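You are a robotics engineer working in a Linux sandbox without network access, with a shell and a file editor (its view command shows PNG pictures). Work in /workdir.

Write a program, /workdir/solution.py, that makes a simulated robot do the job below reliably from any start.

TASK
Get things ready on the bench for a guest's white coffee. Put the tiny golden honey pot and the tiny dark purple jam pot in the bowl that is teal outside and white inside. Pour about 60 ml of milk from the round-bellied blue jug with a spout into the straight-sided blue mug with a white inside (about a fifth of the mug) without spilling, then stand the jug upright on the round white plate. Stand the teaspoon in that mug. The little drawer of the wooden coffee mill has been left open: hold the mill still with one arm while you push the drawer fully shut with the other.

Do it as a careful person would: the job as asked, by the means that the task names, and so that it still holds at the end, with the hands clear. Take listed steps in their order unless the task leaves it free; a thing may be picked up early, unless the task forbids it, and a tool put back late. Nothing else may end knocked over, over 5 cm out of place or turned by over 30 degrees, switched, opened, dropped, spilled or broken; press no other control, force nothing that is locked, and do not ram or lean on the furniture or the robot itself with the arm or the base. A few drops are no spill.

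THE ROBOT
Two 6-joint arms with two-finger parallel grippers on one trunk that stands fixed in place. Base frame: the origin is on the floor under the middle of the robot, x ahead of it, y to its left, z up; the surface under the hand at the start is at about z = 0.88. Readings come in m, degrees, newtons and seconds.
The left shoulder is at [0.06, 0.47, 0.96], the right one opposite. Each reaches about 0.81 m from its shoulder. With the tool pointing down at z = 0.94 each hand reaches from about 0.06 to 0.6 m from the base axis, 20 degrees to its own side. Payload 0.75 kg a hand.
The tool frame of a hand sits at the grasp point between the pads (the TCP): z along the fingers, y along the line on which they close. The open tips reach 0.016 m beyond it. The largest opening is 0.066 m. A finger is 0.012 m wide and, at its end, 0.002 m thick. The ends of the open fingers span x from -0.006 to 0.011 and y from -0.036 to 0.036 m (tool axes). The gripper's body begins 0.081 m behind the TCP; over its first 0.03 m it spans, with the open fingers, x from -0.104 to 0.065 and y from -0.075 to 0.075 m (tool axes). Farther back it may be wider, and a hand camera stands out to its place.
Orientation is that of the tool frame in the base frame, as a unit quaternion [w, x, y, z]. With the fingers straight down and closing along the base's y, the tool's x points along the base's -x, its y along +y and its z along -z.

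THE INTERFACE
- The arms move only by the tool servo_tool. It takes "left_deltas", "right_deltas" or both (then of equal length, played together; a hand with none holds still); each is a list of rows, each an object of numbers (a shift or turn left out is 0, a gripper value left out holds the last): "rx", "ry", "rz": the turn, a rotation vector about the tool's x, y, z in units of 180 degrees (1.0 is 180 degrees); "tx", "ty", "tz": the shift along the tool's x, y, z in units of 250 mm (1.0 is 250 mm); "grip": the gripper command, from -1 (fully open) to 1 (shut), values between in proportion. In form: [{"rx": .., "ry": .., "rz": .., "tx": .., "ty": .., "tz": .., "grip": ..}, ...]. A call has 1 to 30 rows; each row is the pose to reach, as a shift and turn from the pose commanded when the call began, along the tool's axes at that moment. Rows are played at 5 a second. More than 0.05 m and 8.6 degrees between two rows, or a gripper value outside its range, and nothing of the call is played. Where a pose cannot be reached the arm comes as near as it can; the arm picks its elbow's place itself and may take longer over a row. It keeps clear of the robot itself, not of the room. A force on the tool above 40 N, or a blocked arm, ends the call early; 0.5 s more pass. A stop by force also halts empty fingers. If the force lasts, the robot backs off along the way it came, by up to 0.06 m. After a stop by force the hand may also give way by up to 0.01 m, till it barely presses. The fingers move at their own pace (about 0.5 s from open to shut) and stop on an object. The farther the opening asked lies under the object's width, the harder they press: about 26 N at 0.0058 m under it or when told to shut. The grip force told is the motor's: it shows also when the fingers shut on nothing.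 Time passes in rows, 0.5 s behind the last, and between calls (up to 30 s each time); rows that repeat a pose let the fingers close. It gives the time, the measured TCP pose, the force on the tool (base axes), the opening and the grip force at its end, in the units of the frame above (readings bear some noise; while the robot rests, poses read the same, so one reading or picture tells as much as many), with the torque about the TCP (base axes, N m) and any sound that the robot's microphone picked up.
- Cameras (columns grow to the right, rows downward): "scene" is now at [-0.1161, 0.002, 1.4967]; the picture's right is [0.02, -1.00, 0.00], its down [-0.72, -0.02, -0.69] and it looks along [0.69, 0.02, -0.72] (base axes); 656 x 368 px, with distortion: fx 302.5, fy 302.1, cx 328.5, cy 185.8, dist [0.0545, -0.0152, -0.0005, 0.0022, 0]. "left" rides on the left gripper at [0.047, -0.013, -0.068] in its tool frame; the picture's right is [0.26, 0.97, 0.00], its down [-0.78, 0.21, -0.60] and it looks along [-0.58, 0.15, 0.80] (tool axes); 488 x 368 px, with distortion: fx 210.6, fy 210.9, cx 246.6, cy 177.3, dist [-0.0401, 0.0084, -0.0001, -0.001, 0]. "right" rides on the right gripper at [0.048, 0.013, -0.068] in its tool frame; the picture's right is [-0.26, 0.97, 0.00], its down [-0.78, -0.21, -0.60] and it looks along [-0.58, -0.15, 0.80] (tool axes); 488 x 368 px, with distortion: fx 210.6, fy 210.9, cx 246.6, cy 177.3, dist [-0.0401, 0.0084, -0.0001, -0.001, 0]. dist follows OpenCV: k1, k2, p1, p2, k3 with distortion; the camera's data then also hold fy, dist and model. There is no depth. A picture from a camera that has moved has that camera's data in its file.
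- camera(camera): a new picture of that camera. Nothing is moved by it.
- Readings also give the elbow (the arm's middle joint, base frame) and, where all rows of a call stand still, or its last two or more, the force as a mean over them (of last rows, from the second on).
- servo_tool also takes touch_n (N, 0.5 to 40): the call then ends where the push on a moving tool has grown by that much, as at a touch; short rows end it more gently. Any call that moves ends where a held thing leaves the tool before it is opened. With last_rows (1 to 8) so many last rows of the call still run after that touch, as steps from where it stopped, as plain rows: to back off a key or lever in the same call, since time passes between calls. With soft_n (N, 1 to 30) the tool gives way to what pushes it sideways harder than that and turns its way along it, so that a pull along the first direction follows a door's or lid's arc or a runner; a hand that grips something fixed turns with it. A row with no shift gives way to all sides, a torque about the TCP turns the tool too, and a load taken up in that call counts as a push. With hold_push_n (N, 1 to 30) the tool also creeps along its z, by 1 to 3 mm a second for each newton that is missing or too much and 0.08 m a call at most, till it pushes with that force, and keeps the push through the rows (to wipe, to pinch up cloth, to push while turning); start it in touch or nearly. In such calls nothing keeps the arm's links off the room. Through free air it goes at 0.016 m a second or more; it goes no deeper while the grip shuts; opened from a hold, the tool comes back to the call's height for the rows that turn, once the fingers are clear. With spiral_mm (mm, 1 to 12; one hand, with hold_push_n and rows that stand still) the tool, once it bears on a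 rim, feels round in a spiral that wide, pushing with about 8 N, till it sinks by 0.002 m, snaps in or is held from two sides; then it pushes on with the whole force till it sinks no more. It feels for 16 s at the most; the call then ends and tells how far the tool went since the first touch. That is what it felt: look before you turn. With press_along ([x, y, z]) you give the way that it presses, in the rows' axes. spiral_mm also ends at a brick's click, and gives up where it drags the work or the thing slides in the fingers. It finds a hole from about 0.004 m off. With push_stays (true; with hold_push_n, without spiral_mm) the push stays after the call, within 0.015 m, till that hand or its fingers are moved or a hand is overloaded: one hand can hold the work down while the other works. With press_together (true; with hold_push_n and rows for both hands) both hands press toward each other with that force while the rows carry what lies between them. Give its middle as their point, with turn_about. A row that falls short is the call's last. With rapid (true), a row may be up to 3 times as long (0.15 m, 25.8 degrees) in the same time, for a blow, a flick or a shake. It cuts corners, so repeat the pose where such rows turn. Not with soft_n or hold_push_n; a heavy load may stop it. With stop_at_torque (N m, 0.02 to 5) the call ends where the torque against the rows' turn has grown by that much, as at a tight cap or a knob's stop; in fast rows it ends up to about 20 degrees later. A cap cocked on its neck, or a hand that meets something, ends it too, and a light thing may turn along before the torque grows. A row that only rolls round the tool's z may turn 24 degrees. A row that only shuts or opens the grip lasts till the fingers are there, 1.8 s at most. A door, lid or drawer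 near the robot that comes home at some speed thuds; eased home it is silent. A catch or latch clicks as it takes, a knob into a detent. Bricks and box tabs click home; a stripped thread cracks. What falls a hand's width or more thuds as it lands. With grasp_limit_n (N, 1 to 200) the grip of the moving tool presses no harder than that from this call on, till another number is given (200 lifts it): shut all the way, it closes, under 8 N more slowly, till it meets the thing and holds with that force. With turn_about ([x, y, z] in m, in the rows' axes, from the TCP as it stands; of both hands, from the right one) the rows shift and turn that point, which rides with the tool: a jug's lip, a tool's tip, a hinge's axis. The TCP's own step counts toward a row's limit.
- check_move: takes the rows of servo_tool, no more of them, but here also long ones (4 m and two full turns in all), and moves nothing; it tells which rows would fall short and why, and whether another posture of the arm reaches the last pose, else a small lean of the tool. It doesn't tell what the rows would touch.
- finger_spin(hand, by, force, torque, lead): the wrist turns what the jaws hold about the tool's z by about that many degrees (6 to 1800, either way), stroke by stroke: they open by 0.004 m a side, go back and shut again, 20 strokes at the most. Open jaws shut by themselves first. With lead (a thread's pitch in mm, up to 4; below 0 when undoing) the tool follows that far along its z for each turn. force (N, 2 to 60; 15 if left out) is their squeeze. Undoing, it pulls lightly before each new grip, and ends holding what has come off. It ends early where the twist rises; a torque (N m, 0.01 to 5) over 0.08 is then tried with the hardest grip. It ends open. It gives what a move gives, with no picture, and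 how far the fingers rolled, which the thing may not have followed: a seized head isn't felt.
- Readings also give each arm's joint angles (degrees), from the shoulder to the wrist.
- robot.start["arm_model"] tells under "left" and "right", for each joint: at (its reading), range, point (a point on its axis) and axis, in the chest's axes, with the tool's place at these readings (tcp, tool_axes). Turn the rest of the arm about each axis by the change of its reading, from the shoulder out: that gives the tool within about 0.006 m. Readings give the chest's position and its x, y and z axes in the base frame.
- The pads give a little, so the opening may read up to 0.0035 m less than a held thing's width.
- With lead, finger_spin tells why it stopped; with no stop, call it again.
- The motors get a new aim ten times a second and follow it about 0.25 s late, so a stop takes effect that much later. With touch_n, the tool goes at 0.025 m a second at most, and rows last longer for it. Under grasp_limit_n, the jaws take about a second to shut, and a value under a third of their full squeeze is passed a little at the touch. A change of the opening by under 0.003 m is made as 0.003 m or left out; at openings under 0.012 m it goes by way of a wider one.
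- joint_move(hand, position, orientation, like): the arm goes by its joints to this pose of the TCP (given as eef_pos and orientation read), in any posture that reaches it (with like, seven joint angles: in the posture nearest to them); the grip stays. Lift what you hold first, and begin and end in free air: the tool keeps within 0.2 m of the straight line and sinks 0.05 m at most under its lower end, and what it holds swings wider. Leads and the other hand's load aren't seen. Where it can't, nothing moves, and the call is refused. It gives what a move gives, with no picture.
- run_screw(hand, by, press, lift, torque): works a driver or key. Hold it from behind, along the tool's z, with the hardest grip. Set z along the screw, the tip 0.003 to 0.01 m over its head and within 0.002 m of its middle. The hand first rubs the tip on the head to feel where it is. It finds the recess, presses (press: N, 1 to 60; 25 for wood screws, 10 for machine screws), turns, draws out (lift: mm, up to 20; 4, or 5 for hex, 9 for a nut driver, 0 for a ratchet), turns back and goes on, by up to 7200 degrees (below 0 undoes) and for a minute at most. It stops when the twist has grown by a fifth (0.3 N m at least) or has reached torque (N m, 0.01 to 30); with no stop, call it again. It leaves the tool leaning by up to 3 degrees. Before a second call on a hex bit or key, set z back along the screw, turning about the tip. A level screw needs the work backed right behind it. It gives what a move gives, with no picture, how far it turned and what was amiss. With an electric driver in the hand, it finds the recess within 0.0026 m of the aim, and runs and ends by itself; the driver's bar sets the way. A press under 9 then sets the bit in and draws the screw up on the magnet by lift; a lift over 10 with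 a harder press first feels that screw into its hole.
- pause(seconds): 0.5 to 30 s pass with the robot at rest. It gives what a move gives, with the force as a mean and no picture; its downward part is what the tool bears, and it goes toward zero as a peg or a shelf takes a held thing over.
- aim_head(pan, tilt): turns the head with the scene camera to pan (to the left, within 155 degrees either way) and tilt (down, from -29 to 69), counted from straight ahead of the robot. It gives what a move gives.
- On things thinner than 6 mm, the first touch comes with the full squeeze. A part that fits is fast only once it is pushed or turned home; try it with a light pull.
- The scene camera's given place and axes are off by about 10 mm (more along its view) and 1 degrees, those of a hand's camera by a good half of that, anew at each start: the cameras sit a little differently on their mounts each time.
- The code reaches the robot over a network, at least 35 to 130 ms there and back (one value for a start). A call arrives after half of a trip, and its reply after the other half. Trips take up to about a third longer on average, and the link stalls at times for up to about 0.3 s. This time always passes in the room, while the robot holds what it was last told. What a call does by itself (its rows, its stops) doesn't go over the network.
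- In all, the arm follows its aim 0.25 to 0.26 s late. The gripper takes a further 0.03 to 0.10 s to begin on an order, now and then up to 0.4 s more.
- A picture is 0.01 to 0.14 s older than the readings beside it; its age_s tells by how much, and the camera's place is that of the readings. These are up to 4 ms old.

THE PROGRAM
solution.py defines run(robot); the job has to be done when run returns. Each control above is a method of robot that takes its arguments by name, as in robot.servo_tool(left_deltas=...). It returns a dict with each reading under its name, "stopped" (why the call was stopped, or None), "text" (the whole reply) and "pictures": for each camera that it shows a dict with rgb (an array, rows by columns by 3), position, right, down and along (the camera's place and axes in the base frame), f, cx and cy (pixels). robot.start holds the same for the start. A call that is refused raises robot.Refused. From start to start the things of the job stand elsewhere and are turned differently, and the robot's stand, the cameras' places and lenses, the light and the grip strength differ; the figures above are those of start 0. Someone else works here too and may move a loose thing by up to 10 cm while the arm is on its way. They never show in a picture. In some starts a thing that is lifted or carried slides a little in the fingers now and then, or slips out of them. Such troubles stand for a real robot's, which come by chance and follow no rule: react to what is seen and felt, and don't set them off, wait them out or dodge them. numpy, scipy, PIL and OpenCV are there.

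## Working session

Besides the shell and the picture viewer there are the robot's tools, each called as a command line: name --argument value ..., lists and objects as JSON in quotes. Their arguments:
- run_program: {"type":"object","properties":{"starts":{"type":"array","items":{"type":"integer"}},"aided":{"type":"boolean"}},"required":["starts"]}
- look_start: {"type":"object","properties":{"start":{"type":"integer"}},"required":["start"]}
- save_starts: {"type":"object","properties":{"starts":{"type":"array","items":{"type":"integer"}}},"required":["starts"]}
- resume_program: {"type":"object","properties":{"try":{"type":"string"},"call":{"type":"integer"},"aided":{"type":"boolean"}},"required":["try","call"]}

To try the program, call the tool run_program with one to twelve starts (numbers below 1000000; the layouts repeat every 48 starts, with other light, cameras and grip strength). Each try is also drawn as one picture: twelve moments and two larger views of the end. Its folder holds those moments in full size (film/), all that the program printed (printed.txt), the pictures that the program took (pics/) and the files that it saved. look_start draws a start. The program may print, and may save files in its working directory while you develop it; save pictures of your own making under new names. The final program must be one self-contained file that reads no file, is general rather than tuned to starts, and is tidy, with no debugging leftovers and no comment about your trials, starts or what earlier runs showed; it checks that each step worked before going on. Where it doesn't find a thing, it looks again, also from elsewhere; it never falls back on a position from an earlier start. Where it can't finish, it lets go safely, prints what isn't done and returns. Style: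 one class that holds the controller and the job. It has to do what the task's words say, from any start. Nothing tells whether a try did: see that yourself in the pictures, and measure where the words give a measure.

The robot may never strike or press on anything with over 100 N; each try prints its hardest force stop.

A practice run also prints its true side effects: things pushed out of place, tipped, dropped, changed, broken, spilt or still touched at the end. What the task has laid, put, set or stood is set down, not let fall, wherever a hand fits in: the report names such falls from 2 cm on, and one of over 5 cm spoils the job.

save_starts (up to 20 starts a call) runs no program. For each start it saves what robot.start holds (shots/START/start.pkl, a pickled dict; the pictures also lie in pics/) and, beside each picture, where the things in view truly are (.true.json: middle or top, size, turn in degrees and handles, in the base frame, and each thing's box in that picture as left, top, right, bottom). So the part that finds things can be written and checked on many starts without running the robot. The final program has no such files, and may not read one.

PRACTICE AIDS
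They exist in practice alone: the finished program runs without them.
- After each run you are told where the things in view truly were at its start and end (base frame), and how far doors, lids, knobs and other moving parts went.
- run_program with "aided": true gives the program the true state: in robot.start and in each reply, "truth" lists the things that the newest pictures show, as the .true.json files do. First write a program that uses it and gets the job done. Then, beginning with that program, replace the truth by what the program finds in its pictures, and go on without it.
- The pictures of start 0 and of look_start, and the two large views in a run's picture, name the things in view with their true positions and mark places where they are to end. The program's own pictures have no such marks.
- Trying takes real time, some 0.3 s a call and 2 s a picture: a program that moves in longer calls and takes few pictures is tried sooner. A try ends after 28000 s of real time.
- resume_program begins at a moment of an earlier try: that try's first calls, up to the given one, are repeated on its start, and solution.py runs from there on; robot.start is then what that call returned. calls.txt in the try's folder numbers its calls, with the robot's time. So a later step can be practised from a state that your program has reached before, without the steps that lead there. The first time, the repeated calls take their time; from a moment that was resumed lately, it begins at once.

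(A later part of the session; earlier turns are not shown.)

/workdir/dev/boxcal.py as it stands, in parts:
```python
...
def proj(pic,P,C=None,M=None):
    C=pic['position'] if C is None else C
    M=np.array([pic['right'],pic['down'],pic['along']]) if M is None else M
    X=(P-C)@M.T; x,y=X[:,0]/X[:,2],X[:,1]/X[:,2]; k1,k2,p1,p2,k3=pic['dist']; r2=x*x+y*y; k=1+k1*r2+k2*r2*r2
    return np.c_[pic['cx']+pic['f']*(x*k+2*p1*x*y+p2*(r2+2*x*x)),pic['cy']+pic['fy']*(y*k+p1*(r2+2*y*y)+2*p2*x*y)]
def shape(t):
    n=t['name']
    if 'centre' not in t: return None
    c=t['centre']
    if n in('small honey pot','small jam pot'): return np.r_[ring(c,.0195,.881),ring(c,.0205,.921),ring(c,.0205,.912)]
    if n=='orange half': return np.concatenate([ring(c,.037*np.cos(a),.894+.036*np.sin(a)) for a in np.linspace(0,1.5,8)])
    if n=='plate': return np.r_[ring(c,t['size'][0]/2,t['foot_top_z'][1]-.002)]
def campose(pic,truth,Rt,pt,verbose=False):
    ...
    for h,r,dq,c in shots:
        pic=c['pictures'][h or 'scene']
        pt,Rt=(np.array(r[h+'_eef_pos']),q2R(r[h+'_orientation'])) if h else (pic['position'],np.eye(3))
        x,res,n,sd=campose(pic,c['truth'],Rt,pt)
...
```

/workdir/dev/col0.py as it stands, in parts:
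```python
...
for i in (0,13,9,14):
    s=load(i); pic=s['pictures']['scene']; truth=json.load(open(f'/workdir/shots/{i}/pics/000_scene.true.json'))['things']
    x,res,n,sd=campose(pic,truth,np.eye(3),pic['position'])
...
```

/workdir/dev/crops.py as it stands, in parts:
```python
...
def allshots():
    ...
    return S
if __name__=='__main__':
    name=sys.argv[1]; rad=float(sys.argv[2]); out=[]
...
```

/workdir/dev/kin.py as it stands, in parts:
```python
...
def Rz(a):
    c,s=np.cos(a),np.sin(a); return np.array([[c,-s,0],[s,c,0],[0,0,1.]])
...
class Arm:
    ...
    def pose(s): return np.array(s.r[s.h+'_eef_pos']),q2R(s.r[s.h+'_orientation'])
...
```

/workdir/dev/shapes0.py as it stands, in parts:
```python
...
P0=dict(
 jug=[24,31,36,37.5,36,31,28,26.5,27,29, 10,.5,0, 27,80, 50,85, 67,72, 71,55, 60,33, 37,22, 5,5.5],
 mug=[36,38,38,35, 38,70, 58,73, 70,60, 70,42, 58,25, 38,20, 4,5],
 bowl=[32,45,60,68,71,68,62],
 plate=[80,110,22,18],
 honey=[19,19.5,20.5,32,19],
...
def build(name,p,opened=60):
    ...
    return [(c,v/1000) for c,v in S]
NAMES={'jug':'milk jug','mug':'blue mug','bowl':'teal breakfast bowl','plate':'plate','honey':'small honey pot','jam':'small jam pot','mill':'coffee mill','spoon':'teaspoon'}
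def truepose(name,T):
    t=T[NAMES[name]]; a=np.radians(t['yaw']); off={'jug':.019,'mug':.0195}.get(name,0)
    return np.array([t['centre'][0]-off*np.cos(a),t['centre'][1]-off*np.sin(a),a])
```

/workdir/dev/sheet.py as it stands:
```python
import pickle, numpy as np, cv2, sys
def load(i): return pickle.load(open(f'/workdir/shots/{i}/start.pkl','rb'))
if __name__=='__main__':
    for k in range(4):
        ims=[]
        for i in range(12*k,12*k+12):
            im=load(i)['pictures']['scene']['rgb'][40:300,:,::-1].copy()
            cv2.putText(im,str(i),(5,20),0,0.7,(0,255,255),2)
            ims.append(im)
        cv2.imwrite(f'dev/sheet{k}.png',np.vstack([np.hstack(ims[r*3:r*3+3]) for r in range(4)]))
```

View /workdir/dev/v.png

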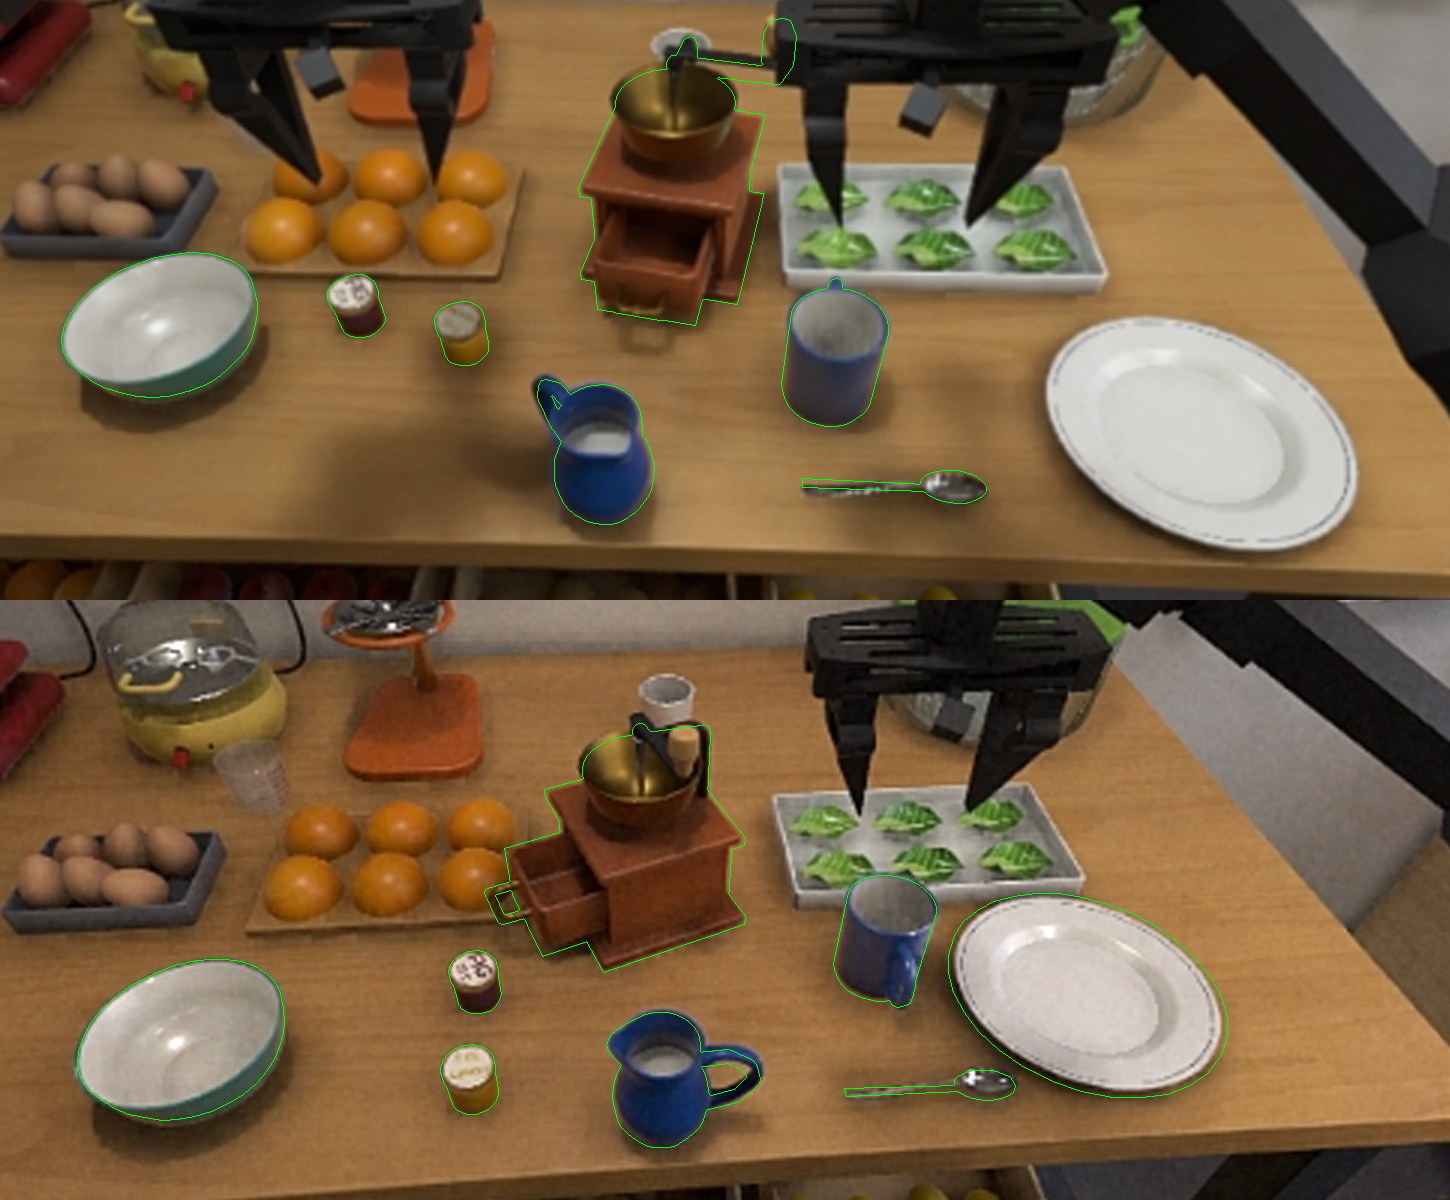

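```bash
cd /workdir/dev; cat > col1.py <<'E'
from boxcal import *
from shapes0 import *
import json,cv2
from sheet import load
P0['jam']=P0['honey']; P0['plate']=[80,108,22,18]
def world(v,pose): return v@Rz(pose[2]).T+[pose[0],pose[1],.88]
D_={}
tabs=[]
for i in range(60):
    s=load(i); pic=s['pictures']['scene']; truth=json.load(open(f'/workdir/shots/{i}/pics/000_scene.true.json'))['things']
    x,res,n,sd=campose(pic,truth,np.eye(3),pic['position'])
    D=Rot.from_rotvec(x[:3]).as_matrix(); C=pic['position']+x[3:]; M=np.array([pic['right'],pic['down'],pic['along']])@D.T
    T={t['name']:t for t in truth if 'centre' in t}
    for c in('left','right'):
        for t in json.load(open(f'/workdir/shots/{i}/pics/000_{c}.true.json'))['things']:
            if 'centre' in t: T[t['name']]=t
    lab=np.zeros(pic['rgb'].shape[:2],np.uint8); keys=['none','table']
    x0=T['teaspoon']['centre'][0] if abs(T['teaspoon']['yaw']+90)<1 else T['milk jug']['centre'][0]
    cv2.fillConvexPoly(lab,np.int32(proj(pic,np.array([[x0-.03,.3,.88],[x0+.17,.3,.88],[x0+.17,-.2,.88],[x0-.03,-.2,.88]]),C,M)),1)
    for n in sorted([n for n in NAMES if NAMES[n] in T],key=lambda n:-truepose(n,T)[0]):
        for c,v in build(n,P0[n]):
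            k=n+'_'+c
            if k not in keys: keys.append(k)
            u=proj(pic,world(v,truepose(n,T)),C,M)-.5
            cv2.fillConvexPoly(lab,cv2.convexHull(np.int32(u*16)),keys.index(k),shift=4)
    f=np.log(cv2.GaussianBlur(pic['rgb'].astype(np.float32),(0,0),.7)+4)
    tab=np.median(f[lab==1],0); tabs.append(np.exp(tab)); f=f-tab
    F=np.dstack([f[...,0]-f[...,1],f[...,2]-f[...,1],f[...,1]])
    occ=np.zeros_like(lab)
    for h in('left','right'):
        p=np.array(s[h+'_eef_pos']); e=np.array(s[h+'_elbow'])
        for pts in ([p+[a,b,c] for a in(-.08,.11) for b in(-.09,.09) for c in(.06,.25)]+[p+[0,b,-.03] for b in(-.06,.06)],[g+[a,b,c] for g in(e,p+[0,0,.2]) for a in(-.04,.04) for b in(-.04,.04) for c in(-.05,.05)]):
            cv2.fillConvexPoly(occ,cv2.convexHull(np.int32(proj(pic,np.array(pts)))),1)
    for j,k in enumerate(keys):
        if j and 'any' not in k:
            m=cv2.erode(np.uint8((lab==j)&(occ==0)),np.ones((3,3) if 'spoon' not in k else (2,2)))>0
            X=F[m]; D_.setdefault(k,[]).append(X[np.random.permutation(len(X))[:150]])
    m=(occ>0)&(F[...,2]<-.9); D_.setdefault('arm',[]).append(F[m][::100])
print('table rgb',np.percentile(tabs,[0,10,50,90,100],axis=0).round(), np.percentile(np.log(np.array(tabs)[:,[0,2]]/np.array(tabs)[:,[1]]),[0,10,50,90,100],axis=0).round(2))
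tiles=[]
for k,X in D_.items():
    X=np.concatenate(X); print(f'{k:12s}',*[np.percentile(X[:,j],[2,16,50,84,98]).round(2) for j in range(3)])
    im=np.zeros((300,300,3),np.uint8)
    for g in np.arange(-2,2.1,.5):
        cv2.line(im,(int(190+g*100),0),(int(190+g*100),299),(60,60,60) if g else (120,120,120)); cv2.line(im,(0,int(150-g*80)),(299,int(150-g*80)),(60,60,60) if g else (120,120,120))
    for u,v,l in X:
        a,b=int(190+u*100),int(150-v*80)
        if 0<=a<300 and 0<=b<300: im[b,a]=cv2.applyColorMap(np.uint8([[np.clip((l+2)/2.6*255,0,255)]]),cv2.COLORMAP_JET)[0,0]
    cv2.putText(im,k,(3,14),0,.5,(0,255,255),1); tiles.append(im)
while len(tiles)%5: tiles.append(tiles[0]*0)
cv2.imwrite('v.png',np.vstack([np.hstack(tiles[i:i+5]) for i in range(0,len(tiles),5)]))
pickle.dump(D_,open('col1.pkl','wb'))
E
python3 col1.py
```

```text
table rgb [[114.  84.  45.]
 [130.  92.  53.]
 [145. 105.  62.]
 [170. 124.  72.]
 [197. 140.  84.]] [[ 0.2  -0.65]
 [ 0.28 -0.6 ]
 [ 0.33 -0.54]
 [ 0.38 -0.49]
 [ 0.43 -0.42]]
table        [-0.05 -0.03 -0.    0.01  0.03] [-0.07 -0.03  0.    0.03  0.09] [-0.51 -0.18  0.01  0.12  0.23]
mill_wood    [0.1  0.23 0.32 0.45 0.75] [-0.51 -0.28 -0.08  0.05  0.27] [-2.49 -1.49 -0.9  -0.51 -0.23]
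mill_gold    [-0.1  -0.05  0.05  0.43  0.61] [-1.06 -0.74 -0.47 -0.21 -0.05] [-1.65 -1.41 -1.01 -0.27  0.1 ]
jam_purple   [0.15 0.25 0.34 0.39 0.45] [-0.26 -0.06  0.21  0.43  0.57] [-1.73 -1.56 -1.38 -1.17 -0.85]
jam_white    [-0.26 -0.24 -0.22 -0.18 -0.15] [0.36 0.4  0.42 0.44 0.47] [-0.02  0.23  0.43  0.55  0.66]
honey_gold   [-0.02  0.04  0.08  0.12  0.17] [-1.58 -1.38 -1.17 -0.84 -0.56] [-0.74 -0.61 -0.43 -0.23 -0.04]
honey_white  [-0.27 -0.25 -0.23 -0.21 -0.18] [0.23 0.29 0.34 0.38 0.4 ] [0.15 0.33 0.54 0.63 0.7 ]
bowl_teal    [-1.29 -0.7  -0.57 -0.4  -0.26] [0.18 0.29 0.38 0.45 0.53] [-0.62 -0.45 -0.3  -0.15  0.02]
bowl_white   [-0.31 -0.29 -0.28 -0.27 -0.25] [0.39 0.41 0.43 0.46 0.5 ] [0.29 0.38 0.48 0.57 0.69]
mug_blue     [-0.7  -0.47 -0.26 -0.12 -0.02] [0.24 0.53 0.73 0.91 1.03] [-1.05 -0.86 -0.7  -0.43 -0.11]
mug_white    [-0.33 -0.29 -0.27 -0.25 -0.24] [0.37 0.39 0.42 0.48 0.57] [-0.27 -0.09  0.01  0.2   0.37]
spoon_steel  [-0.3  -0.24 -0.14 -0.06 -0.02] [0.05 0.14 0.29 0.43 0.52] [-0.72 -0.48 -0.22  0.07  0.51]
jug_blue     [-1.26 -1.06 -0.69 -0.32 -0.1 ] [0.43 0.81 1.07 1.18 1.25] [-1.39 -1.14 -0.89 -0.59 -0.28]
arm          [-0.39 -0.31 -0.25 -0.05  0.8 ] [-0.31  0.31  0.45  0.52  0.59] [-2.33 -1.73 -1.32 -1.03 -0.92]
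plate_white  [-0.32 -0.31 -0.3  -0.28 -0.27] [0.44 0.46 0.48 0.51 0.54] [0.48 0.57 0.65 0.71 0.76]
```

View /workdir/dev/v.png

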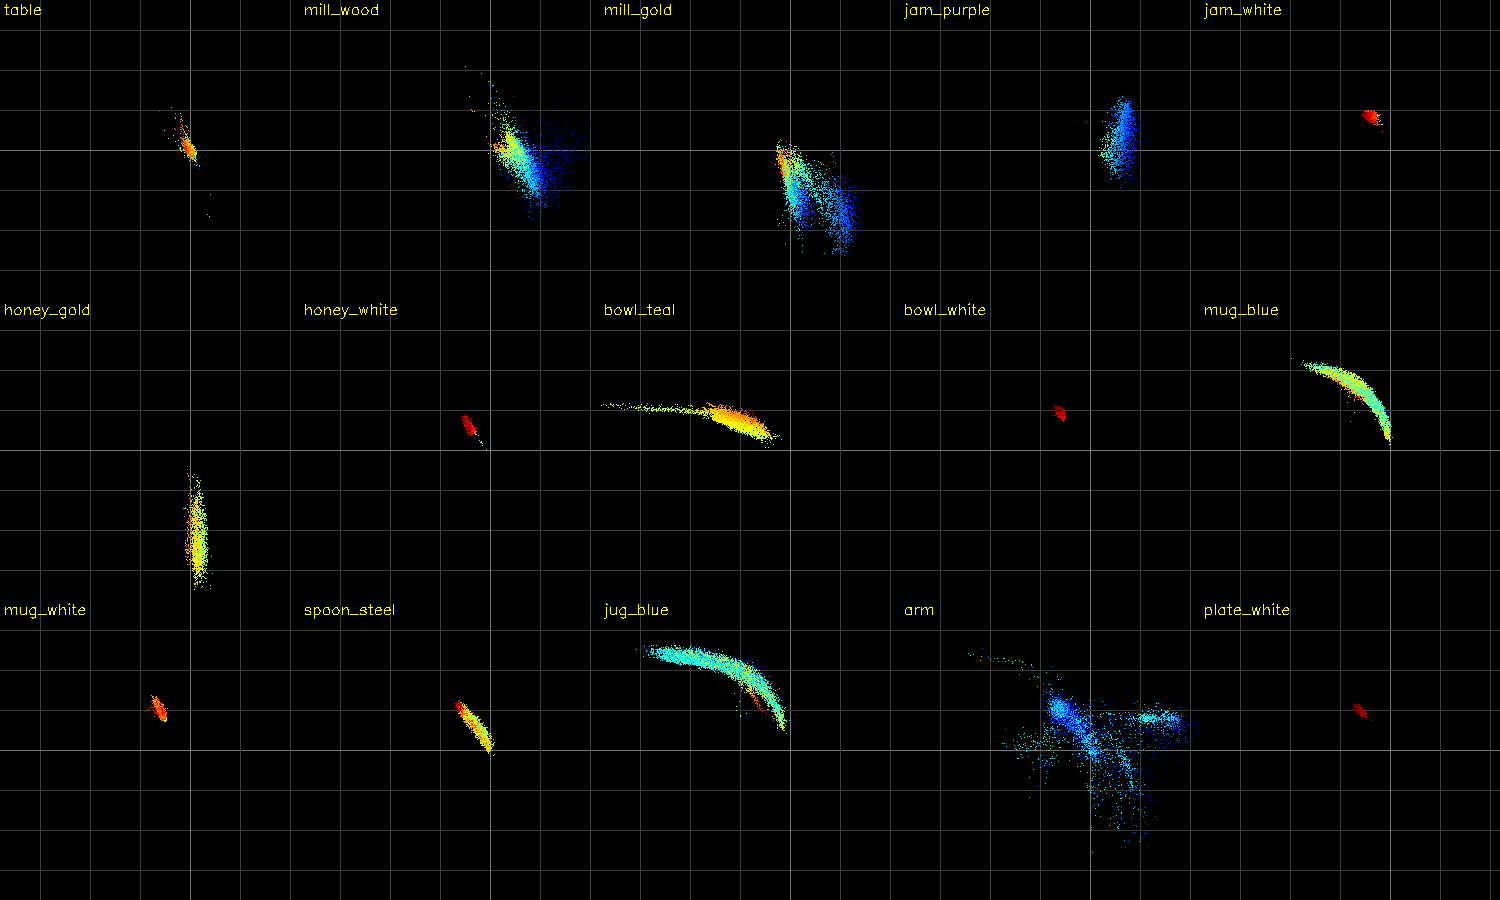

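```bash
cd /workdir/dev
cat > vis.py <<'E'
import numpy as np, cv2
from types import SimpleNamespace as NS
from scipy.spatial.transform import Rotation as Rot
def ramp(x,a,b): return np.clip((x-a)/(b-a),0,1)
def colours(rgb,gain=None):
    f=np.log(cv2.GaussianBlur(rgb.astype(np.float32),(0,0),.7)+4)
    u,v,l=f[...,0]-f[...,1],f[...,2]-f[...,1],f[...,1]
    c=np.array([.33,-.54,4.7]) if gain is None else gain
    sub=np.stack([u[::4,::4].ravel(),v[::4,::4].ravel(),l[::4,::4].ravel()],1)
    for k in ((2,1.5,1.) if gain is None else (1.,)):
        m=(np.abs(sub-c)<np.array([.07*k,.13*k,.7])).all(1)
        if m.mean()>.03: c=np.median(sub[m],0)
    c=c.astype(np.float32); u,v,l=u-c[0],v-c[1],l-c[2]
    blue=ramp(v-np.minimum(-1.6*np.minimum(u,0),.55),.08,.22)*ramp(u,.2,.08)
    teal=ramp(u,-.33,-.45)*ramp(v,.75,.6)*ramp(v,0,.15)
    grey=ramp(v,.16,.3)*ramp(u,-.05,-.15)*(1-blue)*(1-teal)
    gold=ramp(v+.7*np.maximum(u,0),-.12,-.32)*ramp(u,-.3,-.15)
    red=ramp(u,.1,.2)*(1-gold)
    return dict(blue=blue,teal=teal,white=grey*ramp(l,-1.,-.6),gold=gold,wood=red,purple=red*ramp(v,-.25,0)*ramp(l,-.6,-.9),
        steel=np.maximum(ramp(v,.08,.25)*(1-blue),ramp(l,-.7,-1.1)*(1-red)*(1-blue)),dark=ramp(l,-.6,-1.1)),c
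def project(cam,P):
    X=(P-cam.C)@cam.M.T; z=np.maximum(X[:,2],.01); x,y=X[:,0]/z,X[:,1]/z; p=cam.pic
    k1,k2,p1,p2,_=p['dist']; r2=np.minimum(x*x+y*y,3); k=1+k1*r2+k2*r2*r2
    return np.stack([p['cx']+p['f']*(x*k+p2*r2+2*x*(p1*y+p2*x)),p['cy']+p['fy']*(y*k+p1*r2+2*y*(p1*y+p2*x))],1)
def hulls(cam,pieces):
    """pieces: list of (owner, colour, world points)"""
    out=[]
    for k,(o,c,V) in enumerate(pieces):
        z=(V-cam.C)@cam.M[2]
        if z.min()<.015: continue
        u=project(cam,V)
        if np.abs(u).max()>3000: continue
        i=cv2.convexHull(u.astype(np.float32),returnPoints=False)[:,0]
        out.append((k,i,u[i]))
    return out
def paint(H,shape):
    lab=np.full(shape,-1,np.int16)
    for k,i,u in H: cv2.fillConvexPoly(lab,np.int32(u*8),k,shift=3)
    return lab
def sample(im,u):
    u=u.astype(np.float32)
    return cv2.remap(im,u[...,0],u[...,1],cv2.INTER_LINEAR,borderMode=cv2.BORDER_REPLICATE)
def outline(cam,pieces,mask=None,step=3):
    H=hulls(cam,pieces); shape=cam.pic['rgb'].shape[:2]; lab=paint(H,shape)
    kinds={}; kind=np.array([kinds.setdefault((o,c),len(kinds)) for o,c,V in pieces]+[-1])
    out=[]
    for k,i,u in H:
        if pieces[k][1]=='any': continue
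        d=np.roll(u,-1,0)-u; L=np.hypot(*d.T)+1e-9; S=np.r_[0,np.cumsum(L)]; s=np.arange(step/2,S[-1],step)
        e=np.searchsorted(S,s)-1; t=(s-S[e])/L[e]; p=u[e]+d[e]*t[:,None]; n=d[e][:,::-1]*[1,-1]/L[e,None]
        ok=(p>4).all(1)&(p<np.array(shape[::-1])-5).all(1); e,t,p,n=e[ok],t[ok],p[ok],n[ok]
        a,b=np.int32(p-n*1.0+.5),np.int32(p+n*1.6+.5); li,lo=lab[a[:,1],a[:,0]],lab[b[:,1],b[:,0]]
        ok=(kind[li]==kind[k])&(kind[lo]!=kind[k])&(lo<k)
        if mask is not None: ok&=~mask[b[:,1],b[:,0]]
        out.append(np.c_[np.full(len(e),k),i[e],np.roll(i,-1)[e],t,p,n][ok])
    return np.concatenate(out) if out else np.zeros((0,8))
def edges(view,pieces,O,reach):
    s=np.arange(-reach-3,reach+3.1,.5); p,n=O[:,4:6],O[:,6:8]
    u=p[:,None]+n[:,None]*s[None,:,None]; t=n[:,None,::-1]*[1,-1]
    rgb=sum(sample(view.rgb,u+t*j) for j in(-1,0,1))/3
    cls=np.zeros(u.shape[:2],np.float32); names=np.array([pieces[int(k)][1] for k in O[:,0]])
    for c in set(names): cls[names==c]=sample(view.maps[c],u[names==c])
    G=np.linalg.norm(rgb[:,8:-4]-rgb[:,4:-8],axis=2)
    cs=np.cumsum(cls,1); stepc=((cs[:,5:-7]-cs[:,:-12])-(cs[:,12:]-cs[:,7:-5]))/5
    s=s[6:-6]; score=np.minimum(G,1.5)*np.clip(stepc+.15,0,.7)*np.exp(-.5*(s/(reach*.8))**2)
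    j=np.clip(score.argmax(1),1,len(s)-2); r=np.arange(len(j))
    for _ in range(2): j=np.clip(j+np.argmax([G[r,j-1],G[r,j],G[r,j+1]],0)-1,1,len(s)-2)
    a,b,c=G[r,j-1],G[r,j],G[r,j+1]; off=s[j]+.25*np.clip((a-c)/np.minimum(a-2*b+c,-1e-6),-1,1)
    w=ramp(b,.15,.5)*ramp(stepc[r,j],0.02,.35)
    return p+n*off[:,None],w
def mkview(pic,gain=None):
    maps,gain=colours(pic['rgb'],gain)
    return NS(pic=pic,maps=maps,gain=gain,rgb=np.sqrt(cv2.GaussianBlur(pic['rgb'].astype(np.float32),(0,0),.6)+2)/4)
def match(view,cam,pieces,reach,mask=None,size=24):
    """best picture shift of one thing's pieces, and how well it fits there"""
    H=hulls(cam,pieces)
    if len(H)<len(pieces)*.7: return np.zeros(2),0,0
    U=np.concatenate([h[2] for h in H]); sc=min(1,size/np.sqrt(cv2.contourArea(cv2.convexHull(U.astype(np.float32)))+1))
    lo=U.min(0)-5/sc; dims=np.int32((U.max(0)-U.min(0))*sc+11)
    lab=paint([(k,i,(u-lo)*sc) for k,i,u in H],dims[::-1]); R=int(reach*sc)+1
    A=np.array([[sc,0,R-lo[0]*sc],[0,sc,R-lo[1]*sc]]); warp=lambda im:cv2.warpAffine(im,A,tuple(dims+2*R))
    valid=warp(np.ones(view.rgb.shape[:2],np.float32) if mask is None else np.float32(~mask))
    col=np.array([c for o,c,V in pieces]+['none'])[lab]; ring=(cv2.dilate(np.uint8(lab>=0),np.ones((7,7)))>0)&(col!='any')
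    corr=lambda a,b:cv2.matchTemplate(a,np.float32(b),cv2.TM_CCORR)
    tot=wt=0
    for c in set(col.ravel())-{'any','none'}:
        m=col==c; o=ring&~m&(cv2.dilate(np.uint8(m),np.ones((7,7)))>0); P=warp(view.maps[c])*valid; w=np.sqrt(m.sum())
        tot=tot+w*(corr(P,m)/(corr(valid,m)+.1*m.sum())-corr(P,o)/(corr(valid,o)+.02*o.sum()+1e-3)); wt+=w
    if not wt: return np.zeros(2),0,0
    j=np.unravel_index(np.argmax(tot),tot.shape)
    seen=corr(valid,lab>=0)[R,R]/(lab>=0).sum()
    return (np.array(j[::-1])-R)/sc,1.1*tot[j]/wt,seen
E
cat > fit1.py <<'E'
from crops import *
from vis import *
from shapes0 import *
P0['jam']=P0['honey']; P0['plate']=[80,108,22,18]
def world(v,pose): return v@Rz(pose[2]).T+[pose[0],pose[1],.88]
FM={'right':[[(158,150),(180,178),(150,368),(0,368),(0,255)],[(322,100),(488,118),(488,368),(440,368),(322,148)]]}
FM['left']=[[(488-x,y) for x,y in P] for P in FM['right']]
def fmask(h):
    m=np.zeros((368,488),np.uint8)
    for P in FM[h]: cv2.fillConvexPoly(m,np.int32(P),1)
    return cv2.dilate(m,np.ones((15,15)))>0
def camof(s,x):
    D=Rot.from_rotvec(x[:3]).as_matrix(); p=s.pic
    return NS(pic=p,C=s.pt+D@(p['position']-s.pt)+x[3:],M=np.array([p['right'],p['down'],p['along']])@D.T)
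def piecesof(s,P,names=None):
    out=[]
    for n in sorted(names or NAMES,key=lambda n:-np.linalg.norm(s.poses[n][:2]-s.pic['position'][:2])-(n in('plate','spoon'))):
        out+=[(n,c,world(v,s.poses[n])) for c,v in build(n,P[n])]
    return out
def pts(pcs,O):
    off=np.r_[0,np.cumsum([len(p[2]) for p in pcs])]; V=np.concatenate([p[2] for p in pcs]); k=off[O[:,0].astype(int)]
    return V[k+O[:,1].astype(int)]*(1-O[:,3:4])+V[k+O[:,2].astype(int)]*O[:,3:4]
def posefit(s,P,reaches=(8,5,3,3)):
    pcs=piecesof(s,P)
    for reach in reaches:
        O=outline(camof(s,s.x),pcs,s.mask)
        if len(O)<10: s.sd=np.ones(6); s.n=0; return
        e,w=edges(s.view,pcs,O,reach); X=pts(pcs,O)
        f=lambda x:np.r_[((project(camof(s,x),X)-e)*O[:,6:8]).sum(1)*w/2,x[:3]/.05/2,x[3:]/.01/2]
        r=least_squares(f,s.x,loss='cauchy',f_scale=reach/10,x_scale=.01); s.x=r.x
    s.sd=np.sqrt(np.diag(np.linalg.inv(r.jac.T@r.jac))); s.O,s.e,s.w=O,e,w; s.res=r.fun[:-6]*2/np.maximum(w,1e-6); s.n=(w*(np.abs(s.res)<1.5)).sum(); s.frac=s.n/len(w)
def draw(s,P,sc=2):
    pcs=piecesof(s,P); im=cv2.resize(s.pic['rgb'][:,:,::-1],None,fx=sc,fy=sc,interpolation=cv2.INTER_CUBIC)
    O=outline(camof(s,s.x),pcs,s.mask,2)
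    for p in O[:,4:6]: im[int((p[1]+.5)*sc),int((p[0]+.5)*sc)]=(0,255,0)
    cv2.putText(im,s.tag,(3,14),0,.5,(0,255,255),1)
    return im
def loadall():
    S=[];gains={}
    for tag,h,r,pic,T in allshots():
        s=NS(tag=tag,h=h,r=r,pic=pic,poses={n:truepose(n,T) for n in NAMES},x=np.zeros(6),mask=fmask(h) if h else None)
        s.pt=np.array(r[h+'_eef_pos']) if h else pic['position']
        s.view=mkview(pic); s.view.maps={k:v.astype(np.float16).astype(np.float32) for k,v in s.view.maps.items()}
        S.append(s)
    return S
if __name__=='__main__':
    S=loadall(); good=[]
    for s in S:
        cam=camof(s,s.x); X=[];U=[];W=[]
        for n in NAMES:
            pcs=piecesof(s,P0,[n]); d,sc,seen=match(s.view,cam,pcs,30,s.mask)
            if seen>.5 and sc>.45 and n!='spoon':
                c=np.concatenate([p[2] for p in pcs]).mean(0); X.append(c); U.append(project(cam,c[None])[0]+d)
        if len(X)<2: continue
        X,U=np.array(X),np.array(U)
        s.x=least_squares(lambda x:np.r_[(project(camof(s,x),X)-U).ravel()/3,x[:3]/.05,x[3:]/.01],s.x,loss='soft_l1',x_scale=.01).x
        posefit(s,P0)
        if s.n>60 and s.frac>.4: good.append(s)
        #print(s.tag,s.h,len(X),int(s.n),round(s.frac,2),np.round(np.degrees(s.x[:3]),1),np.round(s.x[3:]*1e3),np.round(np.degrees(s.sd[:3]),1),np.round(s.sd[3:]*1e3))
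    print(len(good),len(S))
    pickle.dump({s.tag:s.x for s in good},open('poses.pkl','wb'))
    cv2.imwrite('v.png',np.vstack([np.hstack([draw(s,P0) for s in [g for g in good if g.h][i::7][:2]]) for i in (3,5)]))
E
time python3 fit1.py
```

```text
82 106
real	0m10.471s
user	0m9.385s
sys	0m1.073s
```

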